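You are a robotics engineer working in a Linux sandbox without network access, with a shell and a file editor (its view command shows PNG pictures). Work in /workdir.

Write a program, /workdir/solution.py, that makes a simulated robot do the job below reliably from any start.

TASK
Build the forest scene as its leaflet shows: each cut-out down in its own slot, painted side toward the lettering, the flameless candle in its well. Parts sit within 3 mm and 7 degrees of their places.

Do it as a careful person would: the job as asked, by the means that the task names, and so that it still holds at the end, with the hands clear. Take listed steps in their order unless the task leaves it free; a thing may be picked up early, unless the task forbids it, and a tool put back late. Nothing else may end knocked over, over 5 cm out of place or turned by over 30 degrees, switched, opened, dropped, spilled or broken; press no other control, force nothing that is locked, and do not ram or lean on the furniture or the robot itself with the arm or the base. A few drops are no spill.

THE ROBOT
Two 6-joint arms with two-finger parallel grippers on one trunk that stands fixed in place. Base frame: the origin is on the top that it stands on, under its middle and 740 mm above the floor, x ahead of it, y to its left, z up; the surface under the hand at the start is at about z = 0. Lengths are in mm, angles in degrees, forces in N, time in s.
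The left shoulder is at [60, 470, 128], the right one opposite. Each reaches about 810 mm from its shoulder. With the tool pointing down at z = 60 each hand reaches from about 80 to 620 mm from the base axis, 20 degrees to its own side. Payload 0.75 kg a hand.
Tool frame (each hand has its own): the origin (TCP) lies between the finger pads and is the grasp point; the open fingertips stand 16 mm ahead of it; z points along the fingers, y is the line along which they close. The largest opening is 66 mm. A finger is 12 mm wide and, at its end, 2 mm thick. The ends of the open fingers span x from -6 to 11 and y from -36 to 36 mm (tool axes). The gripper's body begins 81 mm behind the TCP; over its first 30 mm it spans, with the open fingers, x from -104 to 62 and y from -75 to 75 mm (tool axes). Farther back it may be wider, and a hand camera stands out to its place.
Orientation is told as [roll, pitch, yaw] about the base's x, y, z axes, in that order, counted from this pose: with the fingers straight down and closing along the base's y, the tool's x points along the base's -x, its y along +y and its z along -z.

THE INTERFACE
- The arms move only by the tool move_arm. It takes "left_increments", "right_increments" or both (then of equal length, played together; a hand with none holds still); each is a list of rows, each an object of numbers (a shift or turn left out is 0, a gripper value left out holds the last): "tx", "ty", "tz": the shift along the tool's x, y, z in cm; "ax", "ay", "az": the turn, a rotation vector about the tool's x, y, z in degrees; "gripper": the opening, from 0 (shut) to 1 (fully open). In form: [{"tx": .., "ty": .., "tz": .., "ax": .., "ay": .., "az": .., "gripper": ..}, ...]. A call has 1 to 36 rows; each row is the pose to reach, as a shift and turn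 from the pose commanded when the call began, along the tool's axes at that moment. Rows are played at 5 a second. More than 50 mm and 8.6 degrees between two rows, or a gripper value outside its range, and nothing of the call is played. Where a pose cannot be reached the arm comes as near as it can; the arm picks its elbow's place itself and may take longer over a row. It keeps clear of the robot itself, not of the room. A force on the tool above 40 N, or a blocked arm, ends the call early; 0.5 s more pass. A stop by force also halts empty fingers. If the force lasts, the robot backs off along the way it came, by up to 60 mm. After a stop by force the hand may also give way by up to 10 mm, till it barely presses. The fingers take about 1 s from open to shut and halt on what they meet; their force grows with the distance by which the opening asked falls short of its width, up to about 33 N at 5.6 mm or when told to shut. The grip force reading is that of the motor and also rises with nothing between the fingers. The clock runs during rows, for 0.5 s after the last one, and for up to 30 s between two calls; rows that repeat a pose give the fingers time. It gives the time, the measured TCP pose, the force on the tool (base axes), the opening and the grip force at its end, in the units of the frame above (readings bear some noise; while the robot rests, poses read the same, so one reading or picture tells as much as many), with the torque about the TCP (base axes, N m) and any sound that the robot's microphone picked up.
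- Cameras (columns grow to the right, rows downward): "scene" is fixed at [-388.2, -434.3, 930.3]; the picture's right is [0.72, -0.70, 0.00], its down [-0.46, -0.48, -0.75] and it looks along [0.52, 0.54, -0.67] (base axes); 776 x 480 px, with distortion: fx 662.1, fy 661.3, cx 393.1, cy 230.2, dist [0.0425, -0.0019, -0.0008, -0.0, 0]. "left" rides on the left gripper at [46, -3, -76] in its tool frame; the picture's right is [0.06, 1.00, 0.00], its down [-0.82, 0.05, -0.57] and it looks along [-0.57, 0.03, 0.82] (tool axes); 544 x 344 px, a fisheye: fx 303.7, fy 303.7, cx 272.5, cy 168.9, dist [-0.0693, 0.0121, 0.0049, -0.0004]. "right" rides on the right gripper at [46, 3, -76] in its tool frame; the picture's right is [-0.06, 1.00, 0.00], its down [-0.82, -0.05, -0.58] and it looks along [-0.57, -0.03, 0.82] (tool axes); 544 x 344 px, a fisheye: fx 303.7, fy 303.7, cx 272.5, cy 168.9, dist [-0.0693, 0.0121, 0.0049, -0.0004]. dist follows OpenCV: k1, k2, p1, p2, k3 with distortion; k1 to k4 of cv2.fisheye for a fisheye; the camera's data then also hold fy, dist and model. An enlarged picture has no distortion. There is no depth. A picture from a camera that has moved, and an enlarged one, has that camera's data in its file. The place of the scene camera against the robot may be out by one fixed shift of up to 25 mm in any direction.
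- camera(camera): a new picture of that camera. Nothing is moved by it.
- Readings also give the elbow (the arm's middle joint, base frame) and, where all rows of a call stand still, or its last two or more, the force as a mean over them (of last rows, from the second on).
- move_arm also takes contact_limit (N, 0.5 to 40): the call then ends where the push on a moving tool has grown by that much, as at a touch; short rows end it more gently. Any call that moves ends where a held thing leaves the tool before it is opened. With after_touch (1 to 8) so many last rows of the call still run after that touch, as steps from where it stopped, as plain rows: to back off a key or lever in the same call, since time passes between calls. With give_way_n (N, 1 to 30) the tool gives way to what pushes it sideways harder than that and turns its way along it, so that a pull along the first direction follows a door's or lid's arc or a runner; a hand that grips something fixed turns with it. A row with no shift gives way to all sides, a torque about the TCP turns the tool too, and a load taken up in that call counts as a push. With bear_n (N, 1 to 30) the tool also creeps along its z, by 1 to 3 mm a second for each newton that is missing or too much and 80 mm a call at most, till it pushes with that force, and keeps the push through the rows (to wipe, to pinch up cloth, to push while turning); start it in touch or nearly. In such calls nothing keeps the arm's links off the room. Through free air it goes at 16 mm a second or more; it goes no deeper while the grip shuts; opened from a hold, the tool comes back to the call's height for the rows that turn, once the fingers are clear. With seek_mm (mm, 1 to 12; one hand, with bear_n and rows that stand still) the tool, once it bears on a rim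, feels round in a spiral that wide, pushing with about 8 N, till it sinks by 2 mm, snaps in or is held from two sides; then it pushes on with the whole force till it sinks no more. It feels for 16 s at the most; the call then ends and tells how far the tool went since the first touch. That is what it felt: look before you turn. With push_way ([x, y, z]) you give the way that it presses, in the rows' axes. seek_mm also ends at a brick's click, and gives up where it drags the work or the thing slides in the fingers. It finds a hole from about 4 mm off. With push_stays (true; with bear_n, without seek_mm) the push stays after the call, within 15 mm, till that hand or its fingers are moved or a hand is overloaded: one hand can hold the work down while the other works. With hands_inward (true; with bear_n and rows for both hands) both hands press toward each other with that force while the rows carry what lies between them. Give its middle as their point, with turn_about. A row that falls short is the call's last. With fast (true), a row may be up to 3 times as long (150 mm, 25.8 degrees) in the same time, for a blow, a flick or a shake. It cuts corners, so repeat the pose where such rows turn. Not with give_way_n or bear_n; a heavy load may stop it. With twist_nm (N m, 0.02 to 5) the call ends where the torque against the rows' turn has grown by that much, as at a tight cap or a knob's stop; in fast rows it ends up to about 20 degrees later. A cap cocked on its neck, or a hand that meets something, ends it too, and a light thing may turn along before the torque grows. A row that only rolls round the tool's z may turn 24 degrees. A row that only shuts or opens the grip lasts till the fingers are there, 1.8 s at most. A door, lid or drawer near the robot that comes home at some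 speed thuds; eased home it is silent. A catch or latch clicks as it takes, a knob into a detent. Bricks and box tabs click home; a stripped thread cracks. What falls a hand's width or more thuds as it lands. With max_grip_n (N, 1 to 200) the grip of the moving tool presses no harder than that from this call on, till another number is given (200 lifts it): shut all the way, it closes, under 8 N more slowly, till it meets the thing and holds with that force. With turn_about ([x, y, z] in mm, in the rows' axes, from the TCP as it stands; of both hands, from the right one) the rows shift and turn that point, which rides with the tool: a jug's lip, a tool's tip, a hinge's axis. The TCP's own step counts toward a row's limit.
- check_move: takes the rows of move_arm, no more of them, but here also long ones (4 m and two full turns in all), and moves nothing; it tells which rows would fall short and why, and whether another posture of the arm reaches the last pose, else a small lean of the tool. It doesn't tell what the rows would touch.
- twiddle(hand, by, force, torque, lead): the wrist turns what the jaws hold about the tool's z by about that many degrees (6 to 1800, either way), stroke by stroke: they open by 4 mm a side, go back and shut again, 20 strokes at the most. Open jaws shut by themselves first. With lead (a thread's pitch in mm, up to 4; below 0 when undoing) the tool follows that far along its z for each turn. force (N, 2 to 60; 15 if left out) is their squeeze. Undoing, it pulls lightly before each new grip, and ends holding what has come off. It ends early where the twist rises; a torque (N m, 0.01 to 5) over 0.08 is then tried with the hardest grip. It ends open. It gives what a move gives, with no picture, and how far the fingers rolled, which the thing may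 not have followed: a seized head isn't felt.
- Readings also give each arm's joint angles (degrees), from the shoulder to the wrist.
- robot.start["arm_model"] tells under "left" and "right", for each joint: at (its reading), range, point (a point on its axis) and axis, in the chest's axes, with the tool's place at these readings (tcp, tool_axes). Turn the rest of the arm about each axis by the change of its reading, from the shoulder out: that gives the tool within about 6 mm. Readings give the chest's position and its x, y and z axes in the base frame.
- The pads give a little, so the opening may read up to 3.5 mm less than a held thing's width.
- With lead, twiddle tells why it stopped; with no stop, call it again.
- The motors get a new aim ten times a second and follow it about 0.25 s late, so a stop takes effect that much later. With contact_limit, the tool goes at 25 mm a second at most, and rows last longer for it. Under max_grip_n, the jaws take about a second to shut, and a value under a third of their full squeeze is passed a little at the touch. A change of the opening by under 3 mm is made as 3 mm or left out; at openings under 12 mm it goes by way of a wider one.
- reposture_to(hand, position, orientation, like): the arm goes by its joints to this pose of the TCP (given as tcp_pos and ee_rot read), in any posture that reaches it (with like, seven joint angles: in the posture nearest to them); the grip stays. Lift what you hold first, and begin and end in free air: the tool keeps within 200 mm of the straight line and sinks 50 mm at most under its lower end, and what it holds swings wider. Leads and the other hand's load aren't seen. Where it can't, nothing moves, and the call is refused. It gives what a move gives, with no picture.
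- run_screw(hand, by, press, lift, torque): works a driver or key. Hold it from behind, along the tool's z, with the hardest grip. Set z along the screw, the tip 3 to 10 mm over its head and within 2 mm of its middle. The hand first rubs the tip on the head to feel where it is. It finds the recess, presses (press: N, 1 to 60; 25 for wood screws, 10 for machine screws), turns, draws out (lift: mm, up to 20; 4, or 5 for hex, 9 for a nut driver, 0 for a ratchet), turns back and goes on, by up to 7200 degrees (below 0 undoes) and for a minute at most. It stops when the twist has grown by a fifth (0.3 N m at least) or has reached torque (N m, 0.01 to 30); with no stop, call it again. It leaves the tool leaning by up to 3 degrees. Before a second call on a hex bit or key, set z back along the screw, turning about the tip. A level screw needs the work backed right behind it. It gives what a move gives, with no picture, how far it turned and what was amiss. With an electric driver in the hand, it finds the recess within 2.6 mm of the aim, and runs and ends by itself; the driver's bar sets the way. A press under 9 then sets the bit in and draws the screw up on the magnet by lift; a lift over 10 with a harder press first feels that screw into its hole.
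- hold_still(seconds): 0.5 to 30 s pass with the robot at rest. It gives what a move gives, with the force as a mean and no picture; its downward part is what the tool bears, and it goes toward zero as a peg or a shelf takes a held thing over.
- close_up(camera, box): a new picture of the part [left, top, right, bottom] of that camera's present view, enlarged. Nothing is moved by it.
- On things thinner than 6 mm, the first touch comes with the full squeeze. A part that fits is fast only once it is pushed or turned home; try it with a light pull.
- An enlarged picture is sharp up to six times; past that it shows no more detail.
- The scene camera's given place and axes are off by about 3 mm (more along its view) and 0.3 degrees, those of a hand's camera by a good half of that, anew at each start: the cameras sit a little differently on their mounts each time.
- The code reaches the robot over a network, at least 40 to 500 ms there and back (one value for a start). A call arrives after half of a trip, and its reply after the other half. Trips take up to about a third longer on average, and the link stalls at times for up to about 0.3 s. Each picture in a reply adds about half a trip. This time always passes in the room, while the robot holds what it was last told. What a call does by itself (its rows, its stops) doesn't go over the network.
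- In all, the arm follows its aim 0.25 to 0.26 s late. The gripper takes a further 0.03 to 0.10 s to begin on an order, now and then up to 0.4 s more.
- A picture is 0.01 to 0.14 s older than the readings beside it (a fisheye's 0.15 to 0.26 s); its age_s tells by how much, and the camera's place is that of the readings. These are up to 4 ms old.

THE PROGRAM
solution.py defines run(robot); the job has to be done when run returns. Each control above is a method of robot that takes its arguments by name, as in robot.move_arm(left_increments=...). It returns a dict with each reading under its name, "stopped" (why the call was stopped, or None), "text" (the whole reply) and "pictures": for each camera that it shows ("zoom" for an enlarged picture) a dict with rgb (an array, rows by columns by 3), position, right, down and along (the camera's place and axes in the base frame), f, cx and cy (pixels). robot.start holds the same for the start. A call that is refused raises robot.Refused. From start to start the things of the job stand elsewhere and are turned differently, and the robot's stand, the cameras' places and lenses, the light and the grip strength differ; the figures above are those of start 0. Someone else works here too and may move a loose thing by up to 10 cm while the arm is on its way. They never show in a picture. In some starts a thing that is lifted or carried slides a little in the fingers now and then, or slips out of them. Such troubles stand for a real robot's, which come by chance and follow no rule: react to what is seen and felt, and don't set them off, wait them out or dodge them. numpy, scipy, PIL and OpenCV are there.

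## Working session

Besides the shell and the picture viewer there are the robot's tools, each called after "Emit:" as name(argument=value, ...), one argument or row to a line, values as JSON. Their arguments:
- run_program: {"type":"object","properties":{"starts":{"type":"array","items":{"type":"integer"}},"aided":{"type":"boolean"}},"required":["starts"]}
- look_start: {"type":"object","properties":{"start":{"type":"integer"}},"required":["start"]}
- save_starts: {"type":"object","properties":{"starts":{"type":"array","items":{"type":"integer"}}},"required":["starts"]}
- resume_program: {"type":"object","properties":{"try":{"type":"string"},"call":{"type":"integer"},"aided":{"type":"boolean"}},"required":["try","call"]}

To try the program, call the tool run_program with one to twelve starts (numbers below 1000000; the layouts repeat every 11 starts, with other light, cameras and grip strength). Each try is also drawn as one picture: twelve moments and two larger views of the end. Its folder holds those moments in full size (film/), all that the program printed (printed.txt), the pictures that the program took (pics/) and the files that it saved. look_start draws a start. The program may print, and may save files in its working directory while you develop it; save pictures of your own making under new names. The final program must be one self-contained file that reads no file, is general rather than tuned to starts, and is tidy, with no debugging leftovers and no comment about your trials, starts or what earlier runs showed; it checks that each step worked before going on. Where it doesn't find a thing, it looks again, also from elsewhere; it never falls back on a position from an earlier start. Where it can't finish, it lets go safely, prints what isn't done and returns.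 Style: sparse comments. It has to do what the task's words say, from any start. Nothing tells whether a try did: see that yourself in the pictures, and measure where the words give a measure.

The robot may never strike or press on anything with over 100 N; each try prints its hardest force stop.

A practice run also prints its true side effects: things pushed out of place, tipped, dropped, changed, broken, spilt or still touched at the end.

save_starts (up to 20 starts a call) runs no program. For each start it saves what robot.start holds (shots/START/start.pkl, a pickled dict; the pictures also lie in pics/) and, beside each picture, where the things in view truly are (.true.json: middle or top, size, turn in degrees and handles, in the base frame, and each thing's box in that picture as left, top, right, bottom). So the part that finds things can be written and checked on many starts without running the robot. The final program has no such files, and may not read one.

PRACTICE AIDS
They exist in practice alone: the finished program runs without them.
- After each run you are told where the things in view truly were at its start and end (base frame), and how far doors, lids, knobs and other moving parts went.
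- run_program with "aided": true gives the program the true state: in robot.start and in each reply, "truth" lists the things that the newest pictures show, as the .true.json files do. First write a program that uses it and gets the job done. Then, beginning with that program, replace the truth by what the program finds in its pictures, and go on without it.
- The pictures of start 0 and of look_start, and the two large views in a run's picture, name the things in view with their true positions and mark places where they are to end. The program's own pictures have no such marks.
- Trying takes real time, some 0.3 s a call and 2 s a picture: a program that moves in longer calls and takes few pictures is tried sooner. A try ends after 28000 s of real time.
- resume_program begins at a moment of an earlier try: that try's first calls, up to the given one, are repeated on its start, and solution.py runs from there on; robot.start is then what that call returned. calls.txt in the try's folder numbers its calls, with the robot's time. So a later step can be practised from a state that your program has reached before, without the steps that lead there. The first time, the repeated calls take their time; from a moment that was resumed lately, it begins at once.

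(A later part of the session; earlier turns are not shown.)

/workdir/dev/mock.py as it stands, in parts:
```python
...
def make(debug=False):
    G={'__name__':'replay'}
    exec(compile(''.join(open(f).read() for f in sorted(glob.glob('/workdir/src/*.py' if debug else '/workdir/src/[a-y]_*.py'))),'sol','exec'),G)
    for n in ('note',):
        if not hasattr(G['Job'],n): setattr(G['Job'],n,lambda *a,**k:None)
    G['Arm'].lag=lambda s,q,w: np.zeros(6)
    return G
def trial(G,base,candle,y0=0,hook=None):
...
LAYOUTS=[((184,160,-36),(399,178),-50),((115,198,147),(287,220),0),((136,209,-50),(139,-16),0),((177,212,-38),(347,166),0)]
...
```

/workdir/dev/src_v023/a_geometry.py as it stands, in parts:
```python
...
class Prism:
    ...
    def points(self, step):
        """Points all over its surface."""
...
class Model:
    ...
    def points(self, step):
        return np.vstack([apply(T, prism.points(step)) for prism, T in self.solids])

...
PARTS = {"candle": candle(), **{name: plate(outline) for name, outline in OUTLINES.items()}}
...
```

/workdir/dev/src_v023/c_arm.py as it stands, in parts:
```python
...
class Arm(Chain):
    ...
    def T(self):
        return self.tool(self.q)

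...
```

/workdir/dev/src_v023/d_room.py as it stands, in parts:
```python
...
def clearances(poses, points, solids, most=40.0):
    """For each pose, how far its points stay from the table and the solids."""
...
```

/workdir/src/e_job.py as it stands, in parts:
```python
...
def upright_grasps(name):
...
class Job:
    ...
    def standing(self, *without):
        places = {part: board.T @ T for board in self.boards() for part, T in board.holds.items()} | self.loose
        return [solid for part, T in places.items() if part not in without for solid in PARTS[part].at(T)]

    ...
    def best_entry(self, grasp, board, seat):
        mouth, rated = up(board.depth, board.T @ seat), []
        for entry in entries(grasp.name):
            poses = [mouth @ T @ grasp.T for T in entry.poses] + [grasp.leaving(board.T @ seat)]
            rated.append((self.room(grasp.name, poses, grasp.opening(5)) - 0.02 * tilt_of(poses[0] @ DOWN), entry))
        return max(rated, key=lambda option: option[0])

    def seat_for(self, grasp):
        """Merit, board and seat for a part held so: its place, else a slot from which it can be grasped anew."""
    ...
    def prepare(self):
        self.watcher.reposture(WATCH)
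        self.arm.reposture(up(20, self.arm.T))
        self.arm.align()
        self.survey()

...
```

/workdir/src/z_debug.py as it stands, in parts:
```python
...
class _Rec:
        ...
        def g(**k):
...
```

```bash
cd /workdir && sed -n 1,300p src/e_job.py
```

```text
# ---------------------------------------------------------------- grasps and ways in

# where the finger pads may go on a cut-out's faces (x, z), the best place first
PADS = {"mountain": [(0, 84), (0, 100)], "forest": [(-21, 68), (-21, 76), (-40, 62)], "fir": [(0, 62), (0, 70), (0, 80)],
        "cabin": [(0, 54), (2, 62)], "moose": [(-8, 43), (0, 46), (7, 47), (12, 48)], "bear": [(4, 37), (-6, 37)]}
# where they may go on the edges of one that has fallen (x, z, width)
RIMS = {"mountain": (24.5, 128, 27), "forest": (-1.3, 86, 48), "fir": (0, 56, 30),
        "cabin": (0, 31, 54), "moose": (3, 46, 58), "bear": (-2, 35, 56)}
HALF_TURN = turn("z", 180)


def up(height, T):
    return shift(0, 0, height) @ T


class Grasp:
    """The tool's pose on a part, and the part's width between the pads."""

    def __init__(self, name, T, width, demerit, by_edges=False):
        self.name, self.T, self.width, self.demerit, self.by_edges = name, T, width, demerit, by_edges
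        self.by_faces = name != "candle" and not by_edges
        self.upright = T[2, 2] < -0.5

    def opening(self, gap):
        return min(66, self.width + (min(gap, 12) if self.by_edges else gap))

    def leaving(self, part, distance=None):
        """The tool's pose so far on its way off a part; without a distance, where the fingers are clear of it."""
        tool = part @ self.T
        if self.by_edges:
            way = -part[:3, 1] * np.sign(self.T[1, 2])
        else:
            way = unit((0, 0, 1) - tool[:3, 1] * tool[2, 1])
        if distance is None:
            distance = ((apply(part, PARTS[self.name].points(9)) @ way).max() - (apply(tool, finger(20, 1)) @ way).min()
                        + (35 if self.by_edges else 14))
        return shift(*way * distance) @ tool


def upright_grasps(name):
    off = DOWN @ shift(*-PAD)
    if name == "candle":
        return [Grasp(name, shift(0, 0, CANDLE_TOP - 3.5 + 0.05 * abs(lean)) @ turn("y", lean) @ off,
                      2 * CANDLE_RADIUS, 0.08 * abs(lean)) for lean in range(-48, 49, 8)]
    return [Grasp(name, shift(x, 0, z) @ turn("y", lean) @ turn("z", side) @ off, THICK,
                  0.1 * abs(lean) + k - np.sign(PLACES[name][0]) * (1 if side else -1))
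            for k, (x, z) in enumerate(PADS[name]) for lean in range(-36, 37, 9) for side in (0, 180)]


def edge_grasps(name):
    """The fingertips reach down to the far face. Leaning toward the top, the camera looks along the cut-out."""
    x, z, width = RIMS[name]
    pad, grasps = Prism([(-1.5, 16.3), (8.8, 16.3), (14, 0), (-4, 0)], 1, 0, 0).points(0.5), []
    for face in (-1, 1):
        for pitch, side in [(40, 1), (48, 1)] + [(pitch, side) for pitch in (70, 90, 110) for side in (-1, 1)]:
            T = turn("x", -face * pitch) @ turn("z", face * side * 90) @ DOWN
            T = shift(0, -face * ((apply(T, pad)[:, 1] * face).min() + THICK / 2), 0) @ T
            touching = [p[2] for p in apply(T, pad) if abs(p[1]) < THICK / 2]
            grasps.append(Grasp(name, shift(x, 0, z - np.mean(touching)) @ T, width, 10 + 0.03 * abs(pitch - 90), True))
    return grasps


def spins(name):
    """The turns that leave a part looking the same."""
    return turns(0, 360 if name == "candle" else 1, 15)


class Entry:
    """A way into a seat, as poses of the part in the seat's mouth.

    A cut-out dips one corner of its tab into the slot, slides up to that end and only then is set upright,
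    so that it need not be placed exactly along the slot. The tip is the frame of that corner.
    """

    def __init__(self, name, side, spin, slack):
        half = side * HALF_TAB.get(name, 0)
        tilt = side * np.degrees(np.arcsin(min(0.23, 5 / max(abs(half), 1))))
        self.tip = inv(spin) @ shift(half, 0, 0) @ turn("y", -tilt)
        self.above = shift(half - side * (slack + 0.5), 0, 0) @ inv(self.tip)
        self.at_end = shift(half + side * slack, 0, -5) @ inv(self.tip)
        self.upright = shift(side * (slack - 0.5), 0, -6) @ spin
        self.poses = [up(h, self.above) for h in (100, 60, 30, 14, 3, -5)] + [self.at_end, self.upright, up(-14, spin)]


def entries(name, slack=3.0):
    if name == "candle":
        return [Entry(name, 0, spin, 0) for spin in spins(name)]
    return [Entry(name, side, np.eye(4), slack) for side in (-1, 1)]


def about_pad(hold, loose):
    """A prior for a held part that may shift by so much at the pads and turn by so much about them."""
    A = np.eye(6)
    A[:3, 3:] = np.radians(np.cross(np.eye(3), apply(inv(hold), PAD))).T
    return A.T @ np.diag(np.array(loose, float) ** -2) @ A


# ---------------------------------------------------------------- the job

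AREA, AREA_SIZE = shift(210, 150, 0), (250, 480)
SWEEP = [shift(x, y, 0) for x, y in ((200, 170), (290, -20), (290, 380), (340, 170), (130, 330), (150, -60), (250, -200))]
NEAR_BOX = [187, 0, 357, 170]
STATION = shift(280, 170, 290)
WATCH = shift(250, -400, 420) @ turn("z", 88) @ turn("y", -20) @ DOWN @ shift(-46, 0, 77)
TRIES, LEAST_ROOM = 8, -6


class Job:
    def __init__(self, robot):
        self.robot, self.arm, self.watcher = robot, Arm(robot, "left"), Arm(robot, "right")
        self.base = Board("base", BASE, BASE_TOP, PLACES, TAB_DEPTH)
        self.racks = [Board("rack", model, RACK_TOP, rack, RACK_TOP - RACK_FLOOR, True)
                      for model, rack in zip(RACK_BOARDS, RACKS)]
        self.loose, self.last_seen, self.done = {}, {}, set()
        self.held = self.grasp = self.hold = None
        self.scene_shift = np.eye(4)

    # ---- moving

    def boards(self):
        return [board for board in (self.base, *self.racks) if board.T is not None]

    def standing(self, *without):
        places = {part: board.T @ T for board in self.boards() for part, T in board.holds.items()} | self.loose
        return [solid for part, T in places.items() if part not in without for solid in PARTS[part].at(T)]

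    def slabs(self):
        return [solid for board in self.boards() for solid in board.model.at(board.T)]

    def carried(self, opening=0):
        points = gripper(max(self.arm.width, opening))
        return np.vstack([points, apply(self.hold, PARTS[self.held].points(5))]) if self.held else points

    def check(self, went):
        if self.held and self.arm.width < 0.45 * self.grasp.width:
            name, self.held = self.held, None
            self.last_seen[name] = self.arm.T
            raise Trouble("the %s has slipped out of the fingers" % name)
        if not went:
            raise Trouble("the arm was stopped on its way")

    def move(self, T, opening=None, step=12.0, free=True):
        self.check(self.arm.go(T, opening, step, free=free))

    def travel(self, T, opening=None):
        arm = self.arm
        if not arm.bend(T):
            raise Trouble("a place is out of reach")
        path = route(arm, arm.goal, arm.joints(T), self.carried(opening or 0), FIXTURES + self.slabs() + self.standing())
        self.check(arm.follow(path, opening, rest=3))

    def view_from_above(self, place, distance=320, swing=0, slant=21):
        """A picture with that place at a slant to the fingers, in the part of the view that they leave free."""
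        P, slant = place[:3, 3], np.radians(13 if self.held else slant)
        for lean in range(0, 50, 8):
            T = shift(*P) @ turn("z", self.arm.azimuth(P)) @ turn("y", -lean) @ turn("z", np.clip(swing, -150, 150))
            T = T @ DOWN @ shift(np.sin(slant) * distance - 46, 0, 77 - np.cos(slant) * distance)
            T = up(max(0, SAFE_HEIGHT - apply(T, self.carried())[:, 2].min()), T)
            if self.arm.bend(T) > 45:
                break
        self.travel(T, None if self.held else 66)
        return self.arm.look()

    def withdraw(self):
        """Straight up, out of whatever the hand is in."""
        arm = self.arm
        arm.goal = arm.q
        if not self.held:
            arm.grip(min(66, arm.width + 6))
        height = arm.T[2, 3] + SAFE_HEIGHT - apply(arm.T, self.carried())[:, 2].min()
        self.check(arm.follow(climb(arm, arm.q, height)))
        arm.reposture(up(5, arm.T))

    # ---- finding

    def scene(self):
        return View(self.robot.camera(camera="scene")["pictures"]["scene"], self.scene_shift)

    def in_hand(self, view):
        return PARTS[self.held].at(view.tool @ self.hold) if self.held else []

    def in_front(self, board, view):
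        return self.in_hand(view) + self.standing(*board.holds)

    def is_other(self, board, fit, view):
        """Whether another board explains what was seen as well or better."""
        for other in (self.base, *self.racks):
            if other is not board and other.T is not None and norm((other.T - fit.T)[:2, 3]) < 90:
                return True
        return any(polish(rack.filled(), fit.T, [view], (), (20, 3), BOARD_JOLTS).merit() > fit.merit()
                   for rack in self.racks if board in self.racks and rack is not board)

    def find_board(self, board, guess, **how):
        """Looks at the guess and then all over the table; gives an enlarged view and the board's pose in it."""
        for place in [guess] + SWEEP:
            for _ in range(2):
                view = self.view_from_above(place, **how)
                blockers = self.in_front(board, view)
                fit = spot_board(view, board, place, 160, blockers)
                if fit.merit() < 0.5:
                    break
                if norm((fit.T - place)[:2, 3]) < 70:
                    close = self.arm.look(view.box(fit.T[:3, 3], 125))
                    fit = polish(board.filled(), fit.T, [close], blockers, (20, 3), BOARD_JOLTS)
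                    self.note("board", board.name, fit.merit())
                    if fit.merit() > 0.62 and not self.is_other(board, fit, close):
                        return close, fit.T
                    break
                place = fit.T
        raise Trouble("the %s is not found" % board.name)

    def survey(self):
        """Finds the boards, and from how they look from several places the joints' zero errors."""
        scene, sightings = self.scene(), []
        rough = {board: spot_board(scene, board, AREA, AREA_SIZE) for board in (self.base, *self.racks)}
        for board, swing in ((self.racks[1], 0), (self.base, -35), (self.base, 35), (self.racks[0], 0)):
            guess = board.T if board.T is not None else rough[board].T if rough[board].merit() > 0.62 else SWEEP[0]
            view, T = self.find_board(board, guess, swing=swing)
            if board.T is not None and norm((T - board.T)[:2, 3]) > 15:
                sightings = [sighting for sighting in sightings if sighting[0] is not board]
            sightings.append((board, self.arm.read, inv(view.tool) @ T))
            board.T = level(T, board.top)
            self.calibrate(sightings)
        clearest = max(rough, key=lambda board: rough[board].merit())
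        self.scene_shift = shift(*(clearest.T - rough[clearest].T)[:3, 3].clip(-40, 40))

    def calibrate(self, sightings):
        boards = self.boards()

        def places(x):
            return {b: b.T @ shift(*v[:2], 0) @ turn("z", v[2]) for b, v in zip(boards, x[6:].reshape(-1, 3))}

        def misfit(x):
            T = places(x)
            off = [untwist(inv(T[b]) @ self.arm.tool(read + x[:6]) @ seen) for b, read, seen in sightings]
            return np.r_[(np.array(off) / (2, 2, 2, 0.5, 0.5, 0.4)).ravel(), x[:6] / (0.1, 1, 1, 3, 3, 3)]

        x = least_squares(misfit, np.r_[self.arm.offset, np.zeros(3 * len(boards))], loss="cauchy", f_scale=2).x
        for board, T in places(x).items():
            board.T = T
        self.arm.goal = self.arm.goal + x[:6] - self.arm.offset
        self.arm.offset = x[:6]

    def spot(self, view, name, around, reach):
        """A loose part's pose near a place, or None."""
        if name != "candle":
            return spot_fallen(view, name, around, reach, self.standing(name))
        fits = [(spot_candle(view, shift(*around[:2, 3], z), reach), z) for z in (0, RACK_TOP, BASE_TOP)]
        return max((fit for fit, z in fits if fit and abs(self.ground(fit.T) - z) < 8), key=Fit.merit, default=None)

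    def ground(self, T):
        """The height of what a candle at that place stands on."""
        for board in self.boards():
            P = apply(inv(board.T), T[:3, 3])[:2]
            if board.model.solids[0][0].flat_distance(P) < 0:
                return board.top - board.depth * (board is self.base and norm(P - PLACES["candle"]) < 8)
        return 0

    def find(self, name):
        """Looks from three sides where a part was last, then all over the table."""
        if name not in self.last_seen:
            guess = spot_candle(self.scene(), AREA, AREA_SIZE)
            self.last_seen[name] = guess.T if guess else AREA
        for place, swing in [(self.last_seen[name], swing) for swing in (0, 60, -60)] + [(place, 0) for place in SWEEP]:
            place = shift(*place[:2, 3], 0)
            view = self.view_from_above(place, 290, swing, 21 + 10 * bool(swing))
            fit = self.spot(view, name, place, 150)
            self.note("spot", name, fit and fit.merit())
            if fit and name != "candle":
                middle = fit.T @ shift(0, 0, MIDDLE[name])
                fit = self.spot(self.arm.look(view.box(middle[:3, 3], MIDDLE[name] + 70)), name, middle, 25)
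                self.note("spot close", name, fit and fit.merit(), fit and untwist(fit.T))
            if fit and (name == "candle" or fit.merit() > 0.7):
                self.loose[name] = shift(*fit.T[:2, 3], self.ground(fit.T)) if name == "candle" else fit.T
                return
        raise Trouble("the %s is not found" % name)

    def sight(self, board, views, T, loose):
        """A board's pose as it is seen from here."""
        blockers = self.in_front(board, views[0])
        if board is self.base:
            fit = Fit(BASE, T, views, blockers + board.standing(T), loose)
        else:
            fit = Fit(board.filled(), T, views, blockers, loose, (3, 1.5, 0.7, 0.4, 0.25))
        if fit.share < (0.62 if board is self.base else 0.5) and fit.length > 30:
            raise Trouble("the %s is not where it was" % board.name)
        return fit.T

    # ---- choosing

    def room(self, name, poses, opening):
        """Merit of the tool's poses, from the room that they leave."""
        bend = min(self.arm.bend(T) for T in poses)
        if not bend:
            return -np.inf
        gap = clearances(poses, gripper(opening), FIXTURES + self.standing(name), 12).min()
        floor = clearances(poses, gripper(opening), self.slabs(), 3).min()
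        return gap * 0.6 + 2 * min(gap - 3, 0) + 3 * min(floor - 1, 0) + 0.15 * min(bend - 50, 0)
```

```bash
cd /workdir && sed -n 300,600p src/e_job.py
```

```text
        return gap * 0.6 + 2 * min(gap - 3, 0) + 3 * min(floor - 1, 0) + 0.15 * min(bend - 50, 0)

    def room_at(self, grasp, place):
        """Merit of taking a part from that place, or of leaving it there."""
        poses = [grasp.leaving(place, distance) for distance in (5 if grasp.by_edges else -4, 20, None)]
        return self.room(grasp.name, poses, grasp.opening(18))

    def best_entry(self, grasp, board, seat):
        mouth, rated = up(board.depth, board.T @ seat), []
        for entry in entries(grasp.name):
            poses = [mouth @ T @ grasp.T for T in entry.poses] + [grasp.leaving(board.T @ seat)]
            rated.append((self.room(grasp.name, poses, grasp.opening(5)) - 0.02 * tilt_of(poses[0] @ DOWN), entry))
        return max(rated, key=lambda option: option[0])

    def seat_for(self, grasp):
        """Merit, board and seat for a part held so: its place, else a slot from which it can be grasped anew."""
        name = grasp.name
        seats = [(board, board.seats[name]) for board in self.boards() if name in board.seats]
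        seats += [(board, seat @ HALF_TURN) for board, seat in seats if grasp.by_edges]
        for k, (board, seat) in enumerate(seats if grasp.upright else []):
            merit = self.best_entry(grasp, board, seat)[0]
            if merit > LEAST_ROOM and clearances([board.T @ seat], PARTS[name].points(6), self.standing(name))[0] > 1:
                return merit - 15 * bool(k), board, seat
        return -35, None, None

    def choose(self, name, source):
        """The grasp with the most room, both where the part is and where it goes."""
        options, fallen = [], name != "candle" and tilt_of(source) > 30
        for grasp in upright_grasps(name) + (edge_grasps(name) if fallen else []):
            here, spin = max(((self.room_at(grasp, source @ S), S) for S in spins(name)), key=lambda option: option[0])
            if here > LEAST_ROOM:
                options.append((here + self.seat_for(grasp)[0] - grasp.demerit, grasp, spin))
        if not options:
            raise Trouble("there is no room to grasp the " + name)
        return max(options, key=lambda option: option[0])[1:]

    def free_place(self):
        """A pose on the bare table for the held part; one held by its edges lies so that a better grasp can follow."""
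        name, grasp = self.held, self.grasp
        face = -np.sign(grasp.T[1, 2])
        rest = shift(0, 0, THICK / 2) @ turn("x", 90 * face) @ shift(0, 0, -MIDDLE[name]) if grasp.by_edges else np.eye(4)
        sequels = [g for g in edge_grasps(name) if g.upright and g.T[1, 2] * face < 0] if grasp.by_edges else []
        places = [shift(x, y, 0) @ spin @ rest for x in range(130, 401, 30) for y in range(-20, 461, 30)
                  for spin in turns(0, 360, 30)]
        gaps = clearances([up(12, T) for T in places], PARTS[name].points(12), FIXTURES + self.slabs() + self.standing())
        merit, place = max(((self.room_at(grasp, T) + max((self.room_at(g, T) for g in sequels), default=0)
                             - 0.01 * norm(T[:2, 3] - MIDFIELD), T) for T, gap in zip(places, gaps) if gap > 11),
                           key=lambda option: option[0], default=(-np.inf, None))
        if merit < 2 * LEAST_ROOM:
            raise Trouble("there is no free place for the " + name)
        return place

    # ---- picking

    def holder(self, name):
        return next((board for board in self.boards() if name in board.holds), None)

    def pinch(self, name):
        """Closes the fingers on a part."""
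        arm, board = self.arm, self.holder(name)
        source = self.last_seen[name] = board.T @ board.holds[name] if board else self.loose[name]
        grasp, spin = self.choose(name, source)
        source = source @ spin

        def measure(loose):
            view = arm.look()
            if board:
                place = board.holds[name] @ spin
                return self.sight(board, [view], source @ inv(place), loose) @ place
            loose = (4, 4, 2, 0.5, 0.5, 0.1) if name == "candle" else (loose[0], 5 * loose[1])
            fit = Fit(PARTS[name], source, [view], self.standing(name), loose, (5, 3, 1.5, 0.7, 0.3))
            self.note("measure", name, fit.share, untwist(inv(source) @ fit.T))
            if fit.share < 0.6:
                del self.loose[name]
                raise Trouble("the %s is not where it was" % name)
            return fit.T

        self.travel(grasp.leaving(source), grasp.opening(26))
        source = measure((4, 0.6))
        self.move(grasp.leaving(source, 12 if grasp.by_edges else 8), grasp.opening(18))
        source = measure((1.2, 0.2))
        self.move(source @ grasp.T, step=4 if grasp.by_edges else 12, free=not grasp.by_edges)
        if not grasp.by_edges:
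            arm.settle(source @ grasp.T, within=(1.2, 0.9, 2, 0.6, 1, 0.6))
        arm.grip(0)
        del (board.holds if board else self.loose)[name]
        self.note("pinched", arm.width, untwist(inv(source @ grasp.T) @ arm.T))
        if abs(arm.width - grasp.width + 1) > max(2.5, 0.2 * grasp.width):
            raise Trouble("the grip on the %s failed" % name)
        self.held, self.grasp, self.hold = name, grasp, inv(grasp.T)
        arm.goal = arm.q

    def take(self, name):
        self.pinch(name)
        self.move(up(32, self.arm.T), step=6)

    def release(self):
        arm, grasp = self.arm, self.grasp
        arm.grip(grasp.opening(6))
        self.held, arm.goal = None, arm.q
        self.move(grasp.leaving(arm.T @ inv(grasp.T)), step=8)

    def gauge(self):
        """Shows a cut-out's bare side to the other hand's camera, which sees how it sits in the fingers."""
        name, side = self.held, 1 if self.hold[1, 1] > 0 else -1
        self.travel(STATION @ turn("z", 90 + 90 * side) @ DOWN)
        whole, T = self.watcher.look(), self.arm.T @ self.hold
        for reach in (70, 10):
            view = self.watcher.look(whole.box(apply(T, (0, 0, MIDDLE[name] + 15)), MIDDLE[name] + 30 + reach))
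            part = spot_plate(view, name, T, reach)
            T = part.T
        tool = spot_finger(view, side, T @ inv(self.hold))
        self.note("gauge seen", part.share, tool.share, untwist(inv(self.hold) @ inv(tool.T) @ T))
        if min(part.share, tool.share) < 0.6:
            raise Trouble("the %s is not seen in the fingers" % name)
        self.hold = inv(tool.T) @ T
        self.grasp.T = inv(self.hold)

    def check_hold(self, views):
        """Corrects the hold from the hand's own camera, which sees a cut-out held by its faces only edge-on."""
        grasp, hold = self.grasp, inv(self.grasp.T)
        if grasp.by_faces:
            views, loose, spreads = views[1:], (0.02, 0.5, 0.02, 0.4, 0.02, 0.6), (1.5, 0.7, 0.4, 0.25)
        else:
            loose, spreads = (2, 2, 2, 8, 3, 3) if grasp.by_edges else (3, 0.5, 4, 0.4, 3, 0.6), (3, 1.5, 0.7, 0.4, 0.25)
        fit = Fit(PARTS[self.held], views[0].tool @ hold, views, (), about_pad(hold, loose), spreads)
        self.hold = inv(views[0].tool) @ fit.T
        self.note("hold", fit.share, untwist(grasp.T @ self.hold))

    # ---- placing

    def approach(self, board, seat):
        """Makes sure from above where the board is; gives its pose as seen, and the way in."""
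        for _ in range(3):
            merit, entry = self.best_entry(self.grasp, board, seat)
            if merit < LEAST_ROOM - 2:
                raise Trouble("there is no room to set the %s in" % self.held)
            swing = self.arm.joints(board.T @ seat @ entry.above @ self.grasp.T)[5]
            before, (_, seen) = board.T, self.find_board(board, board.T, swing=swing, distance=300)
            board.T = level(seen, board.top)
            if norm(untwist(inv(before) @ board.T)) < 10:
                return seen, entry
        raise Trouble("the %s does not stay in place" % board.name)

    def put(self, board, seat):
        arm, name, cutout = self.arm, self.held, self.held != "candle"
        seen, entry = self.approach(board, seat)

        def mouth():
            return seen @ up(board.depth, seat)

        def tool(T):
            return mouth() @ T @ inv(self.hold)

        def off(T):
            return untwist(inv(mouth() @ T @ entry.tip) @ arm.T @ self.hold @ entry.tip)

        def look(loose=(1.5, 1.5, 1, 0.25, 0.25, 0.6)):
            views = [arm.look(), arm.look(NEAR_BOX)]
            self.check_hold(views)
            return self.sight(board, views, seen, loose)

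        def push(T, step):
            """Moves in touch with the board; tells by how much the part stays too high."""
            self.move(tool(T), step=step, free=False)
            self.note("push", off(T))
            return off(T)[2]

        self.travel(tool(up(22, entry.above)))
        seen = look((3, 0.5))
        self.note("at 18", off(entry.above))
        self.move(tool(up(4, entry.above)), step=4)
        for _ in range(2):
            arm.settle(mouth() @ up(2.5, entry.above) @ entry.tip, self.hold @ entry.tip,
                       (1 if cutout else 0.5, 0.35, 1.2, 1, 1, 0.35 if cutout else 2), 5)
            seen = look()
            self.note("seen", off(entry.above))
            if (np.abs(off(entry.above)[[0, 1, 5]]) < ((1.5, 0.5, 0.5) if cutout else (0.7, 0.6, 9))).all():
                break
        asides = [(0, 0), (0, 2.5), (0, -2.5)] + [(2.5, 0), (-2.5, 0)] * (not cutout)
        if not any(push(shift(x, y, -5) @ entry.above, 1.5) < 2.5 for x, y in asides):
            raise Trouble("the %s does not find its seat" % name)
        if cutout:
            push(entry.at_end, 2)
            if push(entry.upright, 4) > 4:
                raise Trouble("the %s does not go in" % name)
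        seen = look()
        push(up(0 if cutout else 1, entry.poses[-1]), 2)
        self.note("home seen", off(entry.poses[-1]))
        board.holds[name] = seat
        self.release()

    def set_down(self):
        place = self.free_place()
        self.travel(up(25, place) @ self.grasp.T)
        self.move(up(-2, place) @ self.grasp.T, step=3, free=False)
        self.loose[self.held] = place
        self.release()

    def review(self):
        """Looks at the scene from the front, and notes which parts sit in their places."""
        base = self.base
        front = (yaw_of(base.T) + 90 - self.arm.azimuth(base.T[:3, 3]) + 180) % 360 - 180
        view, T = self.find_board(base, base.T, distance=280, swing=front, slant=30)
        base.T = level(T, BASE_TOP)
        for name in filter(self.seated, ORDER):
            seat = self.last_seen[name] = T @ base.seats[name]
            close = self.arm.look(self.arm.whole.box(apply(seat, (0, 0, MIDDLE[name])), MIDDLE[name] + 40))
            fit = spot_seated(close, name, seat, BASE.at(T) + base.standing(T, name))
            off = untwist(inv(seat @ shift(0, 0, MIDDLE[name])) @ fit.T @ shift(0, 0, MIDDLE[name]))
            self.note("review seen", name, fit.merit(), off)
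            self.done.discard(name)
            if fit.merit() < 0.45:
                del base.holds[name]
            elif abs(off[2]) > 4 or abs(off[4]) > 3.5:
                base.holds[name] = inv(T) @ fit.T
            elif name == "candle" or abs(off[1]) < 2:
                self.done.add(name)

    # ---- the whole

    def seated(self, name):
        return self.base.holds.get(name) is self.base.seats[name]

    def build(self, name):
        """Takes a part as near to its place as one grasp can, and looks at the result."""
        if self.seated(name):
            self.pinch(name)  # it leans in its slot: the fingers set it upright
            self.base.holds[name] = self.base.seats[name]
            self.release()
        else:
            if not self.held:
                if not self.holder(name) and name not in self.loose:
                    self.find(name)
                self.take(name)
            if self.grasp.by_faces:
                self.gauge()
            _, board, seat = self.seat_for(self.grasp)
            self.put(board, seat) if board else self.set_down()
        if self.seated(name):
            self.review()

    def prepare(self):
        self.watcher.reposture(WATCH)
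        self.arm.reposture(up(20, self.arm.T))
        self.arm.align()
        self.survey()

    def give_up(self):
        """Lets go of the held part in its rack, or else on the table."""
        for rack in self.racks:
            if self.held in rack.seats and self.attempt(self.put, rack, rack.seats[self.held]):
                return
        for _ in range(2):
            if self.held:
                self.attempt(self.set_down)

    def attempt(self, step, *args):
        """Whether a step worked; if not, the hand is drawn back."""
        for action, given in ((step, args), (self.withdraw, ())):
            try:
                action(*given)
                return action is step
            except (Trouble, self.robot.Refused, ValueError, cv2.error) as trouble:
                print("Trouble:", trouble)
                self.note("TROUBLE", trouble)
        return False

    def work(self):
        ready = self.attempt(self.prepare) or self.attempt(self.prepare)
        tries = dict.fromkeys(ORDER, TRIES if ready else 0)
        while waiting := [name for name in ORDER if tries[name] and name not in self.done]:
            name = self.held or waiting[0]
            tries[name] -= 1
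            self.attempt(self.build, name)
            if self.held and not tries[name]:
                self.give_up()
                if self.held:
                    break
        missing = [name for name in ORDER if name not in self.done]
        print("Not done: " + ", ".join(missing) if missing else "The forest scene is built.")


def run(robot):
    Job(robot).work()
```

```bash
cd /workdir && cat src/z_debug.py dev/mock.py dev/mc.py dev/x_drop.py dev/score.py
```

```text
# ---- development only
import pickle, os, traceback, time
np.set_printoptions(precision=2, suppress=True, linewidth=220, formatter={'float': lambda v: f'{v:6.2f}'})
_out = open('debug.txt' if __name__ != 'replay' else '/tmp/debug.txt', 'w')
_print = print


def dbg(*a): _print(*a, file=_out, flush=True)


DBG = {'n': 0, 'fits': [], 'log': [], 'draw': True}


def _show(T): return f'{T[:3,3]} {Rotation.from_matrix(T[:3,:3]).as_euler("xyz",degrees=True)}'


def _truth(name):
    t = DBG.get('truth', {})
    if name in t and 'base' in t:
        b, x = t['base'], t[name]
        p = apply(inv(shift(*b['centre'][:2], 0) @ turn('z', b['yaw'])), x['centre']) - [*PLACES[name], 0]
        return f"T {p[0]:.0f} {p[1]:.0f} foot {x['foot_top_z'][0] - 30:.0f} tilt {x['tilt']} base {b['centre'][:2]} {b['yaw']}"
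    return ''


def _note(self, *a):
    last = next(o for n, k, o in DBG['log'][::-1] if not isinstance(o, str) and 'left_ft_force' in o)
    dbg(f'[{len(DBG["log"])-1}]', *(round(x, 2) if isinstance(x, float) else x for x in a), 'F', np.round(last['left_ft_force']).astype(int).tolist(), _truth(self.held or a[1]) if 'seen' in a[0] or '18' in a[0] else '')


Job.note = _note


_fit = Fit.__init__


def _fit2(self, model, T, views, blockers=(), *a, **k):
    _fit(self, model, T, views, blockers, *a, **k)
    if __name__ == 'replay':
        DBG['fits'].append((len(DBG['log']) - 1, self, model, T, views, blockers))
    who = next((n for n, m in [('base', BASE), *PARTS.items()] if m is model), 'model')
    if self.share > 0.6 or who == 'base': dbg(f'   fit[{len(DBG["log"])-1}] {who:8s} share {self.share:.2f} len {self.length:4.0f} moved {untwist(inv(T)@self.T)} at {_show(self.T)}')


Fit.__init__ = _fit2
_cal = Job.calibrate


def _cal2(self, s):
    _cal(self, s); self.note('offset', self.arm.offset, [_show(b.T) for b in (self.base, *self.racks) if b.T is not None])


Job.calibrate = _cal2
_choose = Job.choose


def _choose2(self, name, *a, **k):
    t = time.process_time(); c = _choose(self, name, *a, **k); self.note('====', name, 'grasp', _show(c[0].T @ DOWN) if not c[0].by_edges else ('edges', c[0].T[:3, 2], c[0].T[:3, 0]), 'cpu %.1f' % (time.process_time() - t)); return c


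Job.choose = _choose2


class _Rec:
    def __init__(s, robot):
        s.r = robot; s.start = robot.start; s.Refused = robot.Refused; DBG['log'].append(('start', {}, robot.start))

    def __getattr__(s, n):
        f = getattr(s.r, n)

        def g(**k):
            try:
                o = f(**k)
            except s.Refused as e:
                DBG['log'].append((n, k, str(e))); dbg('REFUSED', n, e); raise
            DBG['log'].append((n, k, {**o, 'pictures': {c: {a: b for a, b in p.items() if a != 'rgb'} for c, p in o.get('pictures', {}).items()}}))
            for x in o.get('truth', []):
                if any(w in x['name'] for w in ('cut-out', 'candle', 'scene base')):
                    DBG.setdefault('truth', {})[x['name'].replace(' cut-out', '').split()[-1]] = x
            if o.get('stopped') or 'reach' in o['text'] or 'sound' in o['text'].lower():
                dbg(f'[{len(DBG["log"])-1}] !!', o['stopped'], [l for l in o['text'].split('\n') if not l.startswith(('left_', 'right_', 'chest', 'time_s', 'left joints'))])
            return o
        return g


_prepare = Job.prepare


def _prepare2(self):
    if self.robot.start['time_s'] > 1 and not DBG.get('resumed'):
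        DBG['resumed'] = True
        self.arm.reposture(up(max(0, 280 - self.arm.T[2, 3]), self.arm.T))
        self.watcher.reposture(WATCH); self.watcher.look(); self.arm.look(); self.scene()
        t = DBG['truth']; B = shift(*t['base']['centre'][:2], 0) @ turn('z', t['base']['yaw'])
        for name in ORDER:
            if name in t:
                if norm(apply(inv(B), t[name]['centre'])[:2] - PLACES[name]) < 9 and t[name]['tilt'] < 8 and abs(t[name]['foot_top_z'][0] - 18) < 3:
                    self.base.holds[name] = self.base.seats[name]; self.done.add(name)
                if name != 'candle' and (abs(t[name]['foot_top_z'][0] - 6) > 1.5 or t[name]['tilt'] > 8):
                    next(r for r in self.racks if name in r.holds).holds.pop(name)
        dbg('resumed', self.done, [list(r.holds) for r in self.racks])
    _prepare(self)


Job.prepare = _prepare2
_run = run


def run(robot):
    try:
        _run(_Rec(robot))
    finally:
        dbg('cpu', time.process_time())
        if __name__ != 'replay':
            slim = [(n, k, o if isinstance(o, str) else {**o, 'pictures': {c: {a: b for a, b in p.items() if a != 'rgb'} for c, p in o.get('pictures', {}).items()}}) for n, k, o in DBG['log']]
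            pickle.dump(slim, open('log.pkl', 'wb'))
"""Kinematic mock: perfect arm, perfect vision. Tests logic, reach and routes."""
import sys,glob,numpy as np,traceback,time
def make(debug=False):
    G={'__name__':'replay'}
    exec(compile(''.join(open(f).read() for f in sorted(glob.glob('/workdir/src/*.py' if debug else '/workdir/src/[a-y]_*.py'))),'sol','exec'),G)
    for n in ('note',):
        if not hasattr(G['Job'],n): setattr(G['Job'],n,lambda *a,**k:None)
    G['Arm'].lag=lambda s,q,w: np.zeros(6)
    return G
def trial(G,base,candle,y0=0,hook=None):
    g=type('g',(),G); inv=np.linalg.inv; R=g.Rotation
    W={'base':g.shift(base[0],base[1],30)@g.turn('z',base[2]),'racks':[g.shift(290,400+y0,16)@g.turn('z',-90),g.shift(290,y0,16)@g.turn('z',-90)],'candle':g.shift(*candle,0)}
    class Rob:
        class Refused(Exception): pass
        def __init__(s):
            s.T={'left':g.shift(280,361,285)@g.DOWN,'right':g.shift(290,2,219)@g.DOWN}; s.w=66; s.start=s.reply(); s.start['pictures']={'scene':s.pic('scene')}; s.n=0; s.t=0; s.poses=[]
        def reply(s):
            o={'time_s':0,'stopped':None,'text':'','left_width':s.w,'right_width':66,'left_ft_force':[0,0,0]}
            for k,T in s.T.items(): o[k+'_tcp_pos']=T[:3,3].tolist(); o[k+'_ee_rot']=R.from_matrix((T@g.DOWN)[:3,:3]).as_euler('xyz',degrees=True).tolist()
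            return o
        def pic(s,c):
            T=s.T['left']@g.pose(R.from_euler("xyz",(-35.12,-0.03,86.54),degrees=True).as_matrix(),(46.65,-3.43,-76.9)) if c=='left' else g.pose(np.array([[0.72,-0.70,0],[-0.46,-0.48,-0.75],[0.52,0.54,-0.67]]).T,(-388,-434,930))
            return dict(rgb=np.zeros((344,544,3) if c=='left' else (480,776,3),np.uint8),position=T[:3,3],right=T[:3,0],down=T[:3,1],along=T[:3,2],f=303 if c=='left' else 662,cx=272 if c=='left' else 388,cy=170 if c=='left' else 240)
        def reposture_to(s,hand,position,orientation,like): s.T[hand]=g.pose(R.from_euler('xyz',orientation,degrees=True).as_matrix(),position)@g.DOWN; return s.reply()
        def move_arm(s,left_increments,**k):
            s.n+=1; s.t+=0.8+0.2*len(left_increments); T0=s.T['left']
            for r in left_increments:
                s.T['left']=T0@g.twist(np.array([r['tx']*10,r['ty']*10,r['tz']*10,r['ax'],r['ay'],r['az']])); s.poses.append(s.T['left'])
            if 'gripper' in r: s.w=r['gripper']*66 or (37 if abs((s.T['left']@g.shift(*g.PAD))[2,3]-23)<5 or (abs((s.T['left']@g.shift(*g.PAD))[2,3]-41)<1.2 and rob.job and 'candle' in rob.job.base.holds and 'bear' in rob.job.racks[0].holds and 0) else 5.2)
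            if hook: hook(s,W)
            return s.reply()
        def camera(s,camera): return {'pictures':{camera:s.pic(camera)},'text':'','stopped':None}
        def close_up(s,camera,box): return {'pictures':{'zoom':s.pic(camera)},'text':'','stopped':None}
        def hold_still(s,seconds): return s.reply()
    class F:
        def __init__(s,model,T,views=(),blockers=(),loose=None,spreads=None,start=None):
            s.T=T if start is None else start; s.share=1.; s.length=900.; s.cov=np.eye(6)*.01; s.info=np.eye(6)*100
            if model is G['BASE'] and np.linalg.norm((T-W['base'])[:2,3])>12: s.share=.2
        def merit(s): return s.share
    G['Fit']=F
    G['spot_board']=lambda v,b,*a,**k: F(None,W['base'] if b.name=='base' else W['racks'][0 if 'bear' in b.seats else 1])
    G['spot_plate']=lambda v,n,T,*a,**k: F(None,T)
    G['spot_finger']=lambda v,side,T: F(None,T)
    G['polish']=lambda m,T,*a,**k: F(None,T)
    G['spot_seated']=lambda v,n,T,*a,**k: F(None,T)
    G['spot_candle']=lambda v,*a,**k: F(None,W['candle'])
    rob=Rob(); rob.job=None
    job=rob.job=G['Job'](G['_Rec'](rob) if '_Rec' in G else rob)
    return rob,job
LAYOUTS=[((184,160,-36),(399,178),-50),((115,198,147),(287,220),0),((136,209,-50),(139,-16),0),((177,212,-38),(347,166),0)]
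if __name__=='__main__':
    G=make(True)
    for b,c,y in LAYOUTS:
        rob,job=trial(G,b,c,y); t=time.time()
        try: job.work(); print(b,'ok',len(job.done),rob.n,round(rob.t),round(time.time()-t,1))
        except Exception: traceback.print_exc()
import sys; sys.path.insert(0,'/workdir/dev')
from mock import *
import io,contextlib
G=make(False); g=type('g',(),G); rng=np.random.default_rng(int(sys.argv[1]))
spread=float(sys.argv[3]) if len(sys.argv)>3 else 0
for k in range(int(sys.argv[2])):
    y0=rng.choice([0,-50])
    while True:
        a,r=rng.uniform(0,2*np.pi),spread*np.sqrt(rng.uniform())
        b=(rng.uniform(98,204)+r*np.cos(a),rng.uniform(150,214)+y0*.6+r*np.sin(a),rng.uniform(-180,180)); c=(rng.uniform(120,410),rng.uniform(-150,330))
        rob,job=trial(G,b,c,y0)
        B=g.shift(b[0],b[1],30)@g.turn('z',b[2]); racks=[g.shift(290,400+y0,16)@g.turn('z',-90),g.shift(290,y0,16)@g.turn('z',-90)]
        other=g.FIXTURES+[s for m,T in zip(g.RACK_BOARDS,racks) for s in m.at(T)]
        P=g.BASE.points(6); P=P[P[:,2]>-22]
        if g.clearances([B],P,other)[0]>4 and g.clearances([g.shift(*c,12)],g.PARTS['candle'].points(6)*[1,1,.1],other+g.BASE.at(B))[0]>11: break
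    worst={}
    def hook(s,W):
        name=job.held
        if job.base.T is None or len(job.boards())<3: return
        poses=s.poses[getattr(s,'k',0):]; s.k=len(s.poses)
        cur=getattr(job,'cur',None)
        gap=g.clearances(poses,g.gripper(min(s.w,66)),g.FIXTURES+job.standing(cur),20).min()
        worst[cur]=min(worst.get(cur,99),gap)
    rob,job=trial(G,b,c,y0,hook)
    bb=job.build
    def build(name): job.cur=name; bb(name)
    job.build=build
    f=io.StringIO()
    with contextlib.redirect_stdout(f): job.work()
    out=f.getvalue().strip().split('\n')
    print(np.round(b).astype(int),np.round(c).astype(int),y0,' '.join(f'{str(n)[:3]} {v:.0f}' for n,v in worst.items()),'|',sorted(set(out)) if len(out)>1 else '',flush=True)


# ---- development only: lets go of parts on purpose
import random, re
_m = re.search(r'start(\d+)', os.getcwd())
dbg('cwd', os.getcwd(), os.listdir('.'))
_follow = Arm.follow
_init = Job.__init__


def _init2(self, robot):
    _init(self, robot); DBG['job'] = self
    rng = random.Random(int(sum(robot.start['left_tcp_pos']) * 10) + SALT)
    DBG['plan'] = PLAN(rng)
    dbg('drop plan', DBG['plan'])


Job.__init__ = _init2


def _follow2(self, path, opening=None, rest=2, free=True):
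    job = DBG['job']
    if self is job.arm and job.held in DBG['plan']:
        left = DBG['plan'][job.held]
        if left < len(path) or not free:
            del DBG['plan'][job.held]
            _follow(self, path[:left + 1] if free else [self.goal], None, 0)
            job.note('LET GO', job.held, _show(self.T))
            self.play([self.aim] * 2, self.width + 10)
            self.play([self.aim] * 3, 0)
            return False
        DBG['plan'][job.held] -= len(path)
    return _follow(self, path, opening, rest, free)


Arm.follow = _follow2
"""Timeline of seated parts from the truth of aided runs."""
exec(open('/workdir/dev/lib.py').read())
CX={n:(min(x for x,z in o)+max(x for x,z in o))/2 for n,o in OUTLINES.items()}; CX['candle']=0
ZZ=dict(mountain=89,forest=70,fir=71,cabin=57,moose=53,bear=42,candle=41)
def errs(t):
    b=t['base']; out={}
    for n in ORDER:
        if n in t:
            p=apply(inv(shift(*b['centre'][:2],0)@turn('z',b['yaw'])),t[n]['centre'])-[PLACES[n][0]+CX[n],PLACES[n][1],ZZ[n]]
            out[n]=(p,t[n]['tilt'])
    return out
if __name__=='__main__':
  for d in sorted(sum((glob.glob(f'/workdir/runs/{r}*') for r in sys.argv[1:]),[])):
    try: log=pickle.load(open(d+'/log.pkl','rb'))
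    except Exception: continue
    t={}; seated={}; ev=[]; b0=None
    for i,(n,k,o) in enumerate(log):
        if isinstance(o,str): continue
        for x in o.get('truth',[]):
            if any(w in x['name'] for w in ('cut-out','candle','scene base')): t[x['name'].replace(' cut-out','').split()[-1]]=x
        if 'base' not in t: continue
        if b0 is None or norm(np.subtract(t['base']['centre'],b0))>2.5:
            if b0 is not None: ev.append(f"{i}:base{t['base']['centre'][:2]}")
            b0=t['base']['centre']
        for n,(p,tilt) in errs(t).items():
            if n not in seated and norm(p)<6 and o.get('left_width',0)>(42 if n=='candle' else 10): seated[n]=0
            if n in seated and abs(tilt-seated[n])>=2: ev.append(f'{i}:{n} tilt {tilt} y {p[1]:.1f}'); seated[n]=tilt
    print(d.split('/')[-1],' '.join(f'{n[:3]} {norm(p):.1f}/{a}' for n,(p,a) in errs(t).items()),'|',*ev)
```

```bash
cd /workdir && (ulimit -v 3000000; timeout 400 python3 dev/mock.py 2>&1 | tail -40)
```

```text
Not done: candle
(184, 160, -36) ok 6 192 617 43.4
Not done: candle
(115, 198, 147) ok 6 183 556 50.4
Not done: candle
(136, 209, -50) ok 6 190 608 54.5
Not done: candle
(177, 212, -38) ok 6 190 605 50.7
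```

```bash
cd /workdir && grep -v '^   fit' /tmp/debug.txt | grep -n -i -E '====|TROUBLE|pinched|candle' | head -40
```

```text
9:[17] ==== mountain grasp [  3.50   0.00  92.00] [  0.00   0.00   0.00] cpu 0.5 F [0, 0, 0] 
10:[23] pinched 5.2 [ -0.00   0.00   0.00  -0.00  -0.00  -0.00] F [0, 0, 0] 
25:[53] spot candle 1.0 F [0, 0, 0] 
26:[53] ==== candle grasp [  3.50   0.00  30.50] [  0.00   0.00   0.00] cpu 2.8 F [0, 0, 0] 
27:[56] measure candle 1.0 [  0.00  -0.00   0.00   0.00   0.00   0.00] F [0, 0, 0] 
28:[58] measure candle 1.0 [  0.00  -0.00   0.00   0.00   0.00   0.00] F [0, 0, 0] 
29:[60] pinched 37 [ -0.00  -0.00   0.00   0.00  -0.00   0.00] F [0, 0, 0] 
30:[66] ==== candle grasp [  3.50   0.00  30.50] [  0.00   0.00   0.00] cpu 2.8 F [0, 0, 0] 
31:[68] measure candle 1.0 [  0.00   0.00   0.00   0.00   0.00   0.00] F [0, 0, 0] 
32:[70] measure candle 1.0 [  0.00   0.00   0.00   0.00   0.00   0.00] F [0, 0, 0] 
33:[72] pinched 37 [  0.00  -0.00   0.00   0.00   0.00   0.00] F [0, 0, 0] 
34:[77] ==== candle grasp [  3.50   0.00  30.50] [  0.00   0.00   0.00] cpu 2.8 F [0, 0, 0] 
35:[79] measure candle 1.0 [  0.00   0.00   0.00   0.00   0.00   0.00] F [0, 0, 0] 
36:[81] measure candle 1.0 [  0.00   0.00   0.00   0.00   0.00   0.00] F [0, 0, 0] 
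37:[83] pinched 37 [ -0.00   0.00   0.00   0.00   0.00   0.00] F [0, 0, 0] 
38:[88] ==== candle grasp [  3.50   0.00  30.50] [  0.00   0.00   0.00] cpu 2.8 F [0, 0, 0] 
39:[90] measure candle 1.0 [  0.00   0.00   0.00   0.00   0.00   0.00] F [0, 0, 0] 
40:[92] measure candle 1.0 [  0.00   0.00   0.00   0.00   0.00   0.00] F [0, 0, 0] 
41:[94] pinched 37 [ -0.00   0.00   0.00   0.00   0.00   0.00] F [0, 0, 0] 
42:[99] ==== candle grasp [  3.50   0.00  30.50] [  0.00   0.00   0.00] cpu 2.9 F [0, 0, 0] 
43:[101] measure candle 1.0 [  0.00   0.00   0.00   0.00   0.00   0.00] F [0, 0, 0] 
44:[103] measure candle 1.0 [  0.00   0.00   0.00   0.00   0.00   0.00] F [0, 0, 0] 
45:[105] pinched 37 [ -0.00   0.00   0.00   0.00  -0.00   0.00] F [0, 0, 0] 
46:[110] ==== candle grasp [  3.50   0.00  30.50] [  0.00   0.00   0.00] cpu 3.1 F [0, 0, 0] 
47:[112] measure candle 1.0 [  0.00   0.00   0.00   0.00   0.00   0.00] F [0, 0, 0] 
48:[114] measure candle 1.0 [  0.00   0.00   0.00   0.00   0.00   0.00] F [0, 0, 0] 
49:[116] pinched 37 [ -0.00   0.00   0.00   0.00  -0.00   0.00] F [0, 0, 0] 
50:[121] ==== candle grasp [  3.50   0.00  30.50] [  0.00   0.00   0.00] cpu 2.9 F [0, 0, 0] 
51:[123] measure candle 1.0 [  0.00   0.00   0.00   0.00   0.00   0.00] F [0, 0, 0] 
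52:[125] measure candle 1.0 [  0.00   0.00   0.00   0.00   0.00   0.00] F [0, 0, 0] 
53:[127] pinched 37 [ -0.00   0.00   0.00   0.00   0.00   0.00] F [0, 0, 0] 
54:[132] ==== candle grasp [  3.50   0.00  30.50] [  0.00   0.00   0.00] cpu 2.9 F [0, 0, 0] 
55:[134] measure candle 1.0 [  0.00   0.00   0.00   0.00   0.00   0.00] F [0, 0, 0] 
56:[136] measure candle 1.0 [  0.00   0.00   0.00   0.00   0.00   0.00] F [0, 0, 0] 
57:[138] pinched 37 [ -0.00   0.00   0.00  -0.00   0.00   0.00] F [0, 0, 0] 
58:[143] ==== forest grasp [-21.51   0.00  84.72] [  0.00 -27.00   0.00] cpu 0.4 F [0, 0, 0] 
59:[150] pinched 5.2 [ -0.00   0.00   0.00  -0.00  -0.00   0.00] F [0, 0, 0] 
75:[179] ==== fir grasp [  2.21   0.00  88.45] [  0.00  -9.00   0.00] cpu 0.5 F [0, 0, 0] 
76:[186] pinched 5.2 [ -0.00   0.00   0.00  -0.00   0.00   0.00] F [0, 0, 0] 
93:[216] ==== cabin grasp [ -0.86   0.00  62.69] [  0.00 -18.00 180.00] cpu 0.7 F [0, 0, 0] 
```

```bash
cd /workdir && cat > /tmp/t1.py <<'EOF'
import sys; sys.path.insert(0,'/workdir/dev')
from mock import *
G=make(False); g=type('g',(),G)
b,c,y=LAYOUTS[0]
rob,job=trial(G,b,c,y); job.prepare()
job.racks[0].holds.pop('mountain'); job.base.holds['mountain']=job.base.seats['mountain']
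for gr in g.upright_grasps('candle'):
    print(np.round(gr.T[:3,2],2), gr.upright, round(job.best_entry(gr,job.base,job.base.seats['candle'])[0],1), job.seat_for(gr)[0])
print(g.clearances([job.base.T@job.base.seats['candle']], g.PARTS['candle'].points(6), job.standing('candle')))
EOF
timeout 200 python3 /tmp/t1.py; grep -n "def choose" -A32 dev/src_v023/e_job.py
```

```text
[ 0.74  0.   -0.67] True -12.8 -35
[ 0.64  0.   -0.77] True -12.6 -35
[ 0.53  0.   -0.85] True -12.5 -35
[ 0.41  0.   -0.91] True -12.3 -35
[ 0.28  0.   -0.96] True -12.2 -35
[ 0.14  0.   -0.99] True -12.0 -35
[ 0.  0. -1.] True -11.8 -35
[-0.14  0.   -0.99] True -11.4 -35
[-0.28  0.   -0.96] True -11.5 -35
[-0.41  0.   -0.91] True -11.7 -35
[-0.53  0.   -0.85] True -11.8 -35
[-0.64  0.   -0.77] True -12.0 -35
[-0.74  0.   -0.67] True -12.2 -35
[14.1]
258:    def choose(self, name, source):
259-        """The grasp with the most room, both where the part is and where it goes."""
260-        options = []
261-        for grasp, demerit in grasps(name):
262-            steps = (-4, 20, overhead(name, grasp) + 10)
263-            here, spin = max(((self.room(name, [up(h, source @ S @ grasp) for h in steps], thickness(name) + 18), S)
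264-                              for S in spins(name)), key=lambda option: option[0])
265-            if here > -np.inf:
266-                outlook = -np.sign(grasp[0, 0] * PLACES[name][0]) * (name != "candle")
267-                options.append((here + self.best_entry(name, self.base, grasp)[0] - demerit - outlook, grasp, spin))
268-        merit, *choice = max(options, key=lambda option: option[0], default=(-np.inf,))
269-        if merit < -15:
270-            raise Trouble("there is no room to grasp the " + name)
271-        return choice
272-
273-    # ---- picking
274-
275-    def holder(self, name):
276-        return next((board for board in self.boards() if name in board.holds), None)
277-
278-    def pinch(self, name):
279-        """Closes the fingers on a part."""
280-        arm, board = self.arm, self.holder(name)
281-        source = board.T @ board.holds[name] if board else self.loose[name]
282-        grasp, spin = self.choose(name, source)
283-        source = source @ spin
284-
285-        def measure(loose):
286-            view = arm.look()
287-            if board:
288-                place = board.holds[name] @ spin
289-                return self.sight(board, [view], source @ inv(place), loose) @ place
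290-            fit = Fit(PARTS[name], source, [view], (), (4, 4, 2, 0.5, 0.5, 0.1))
```

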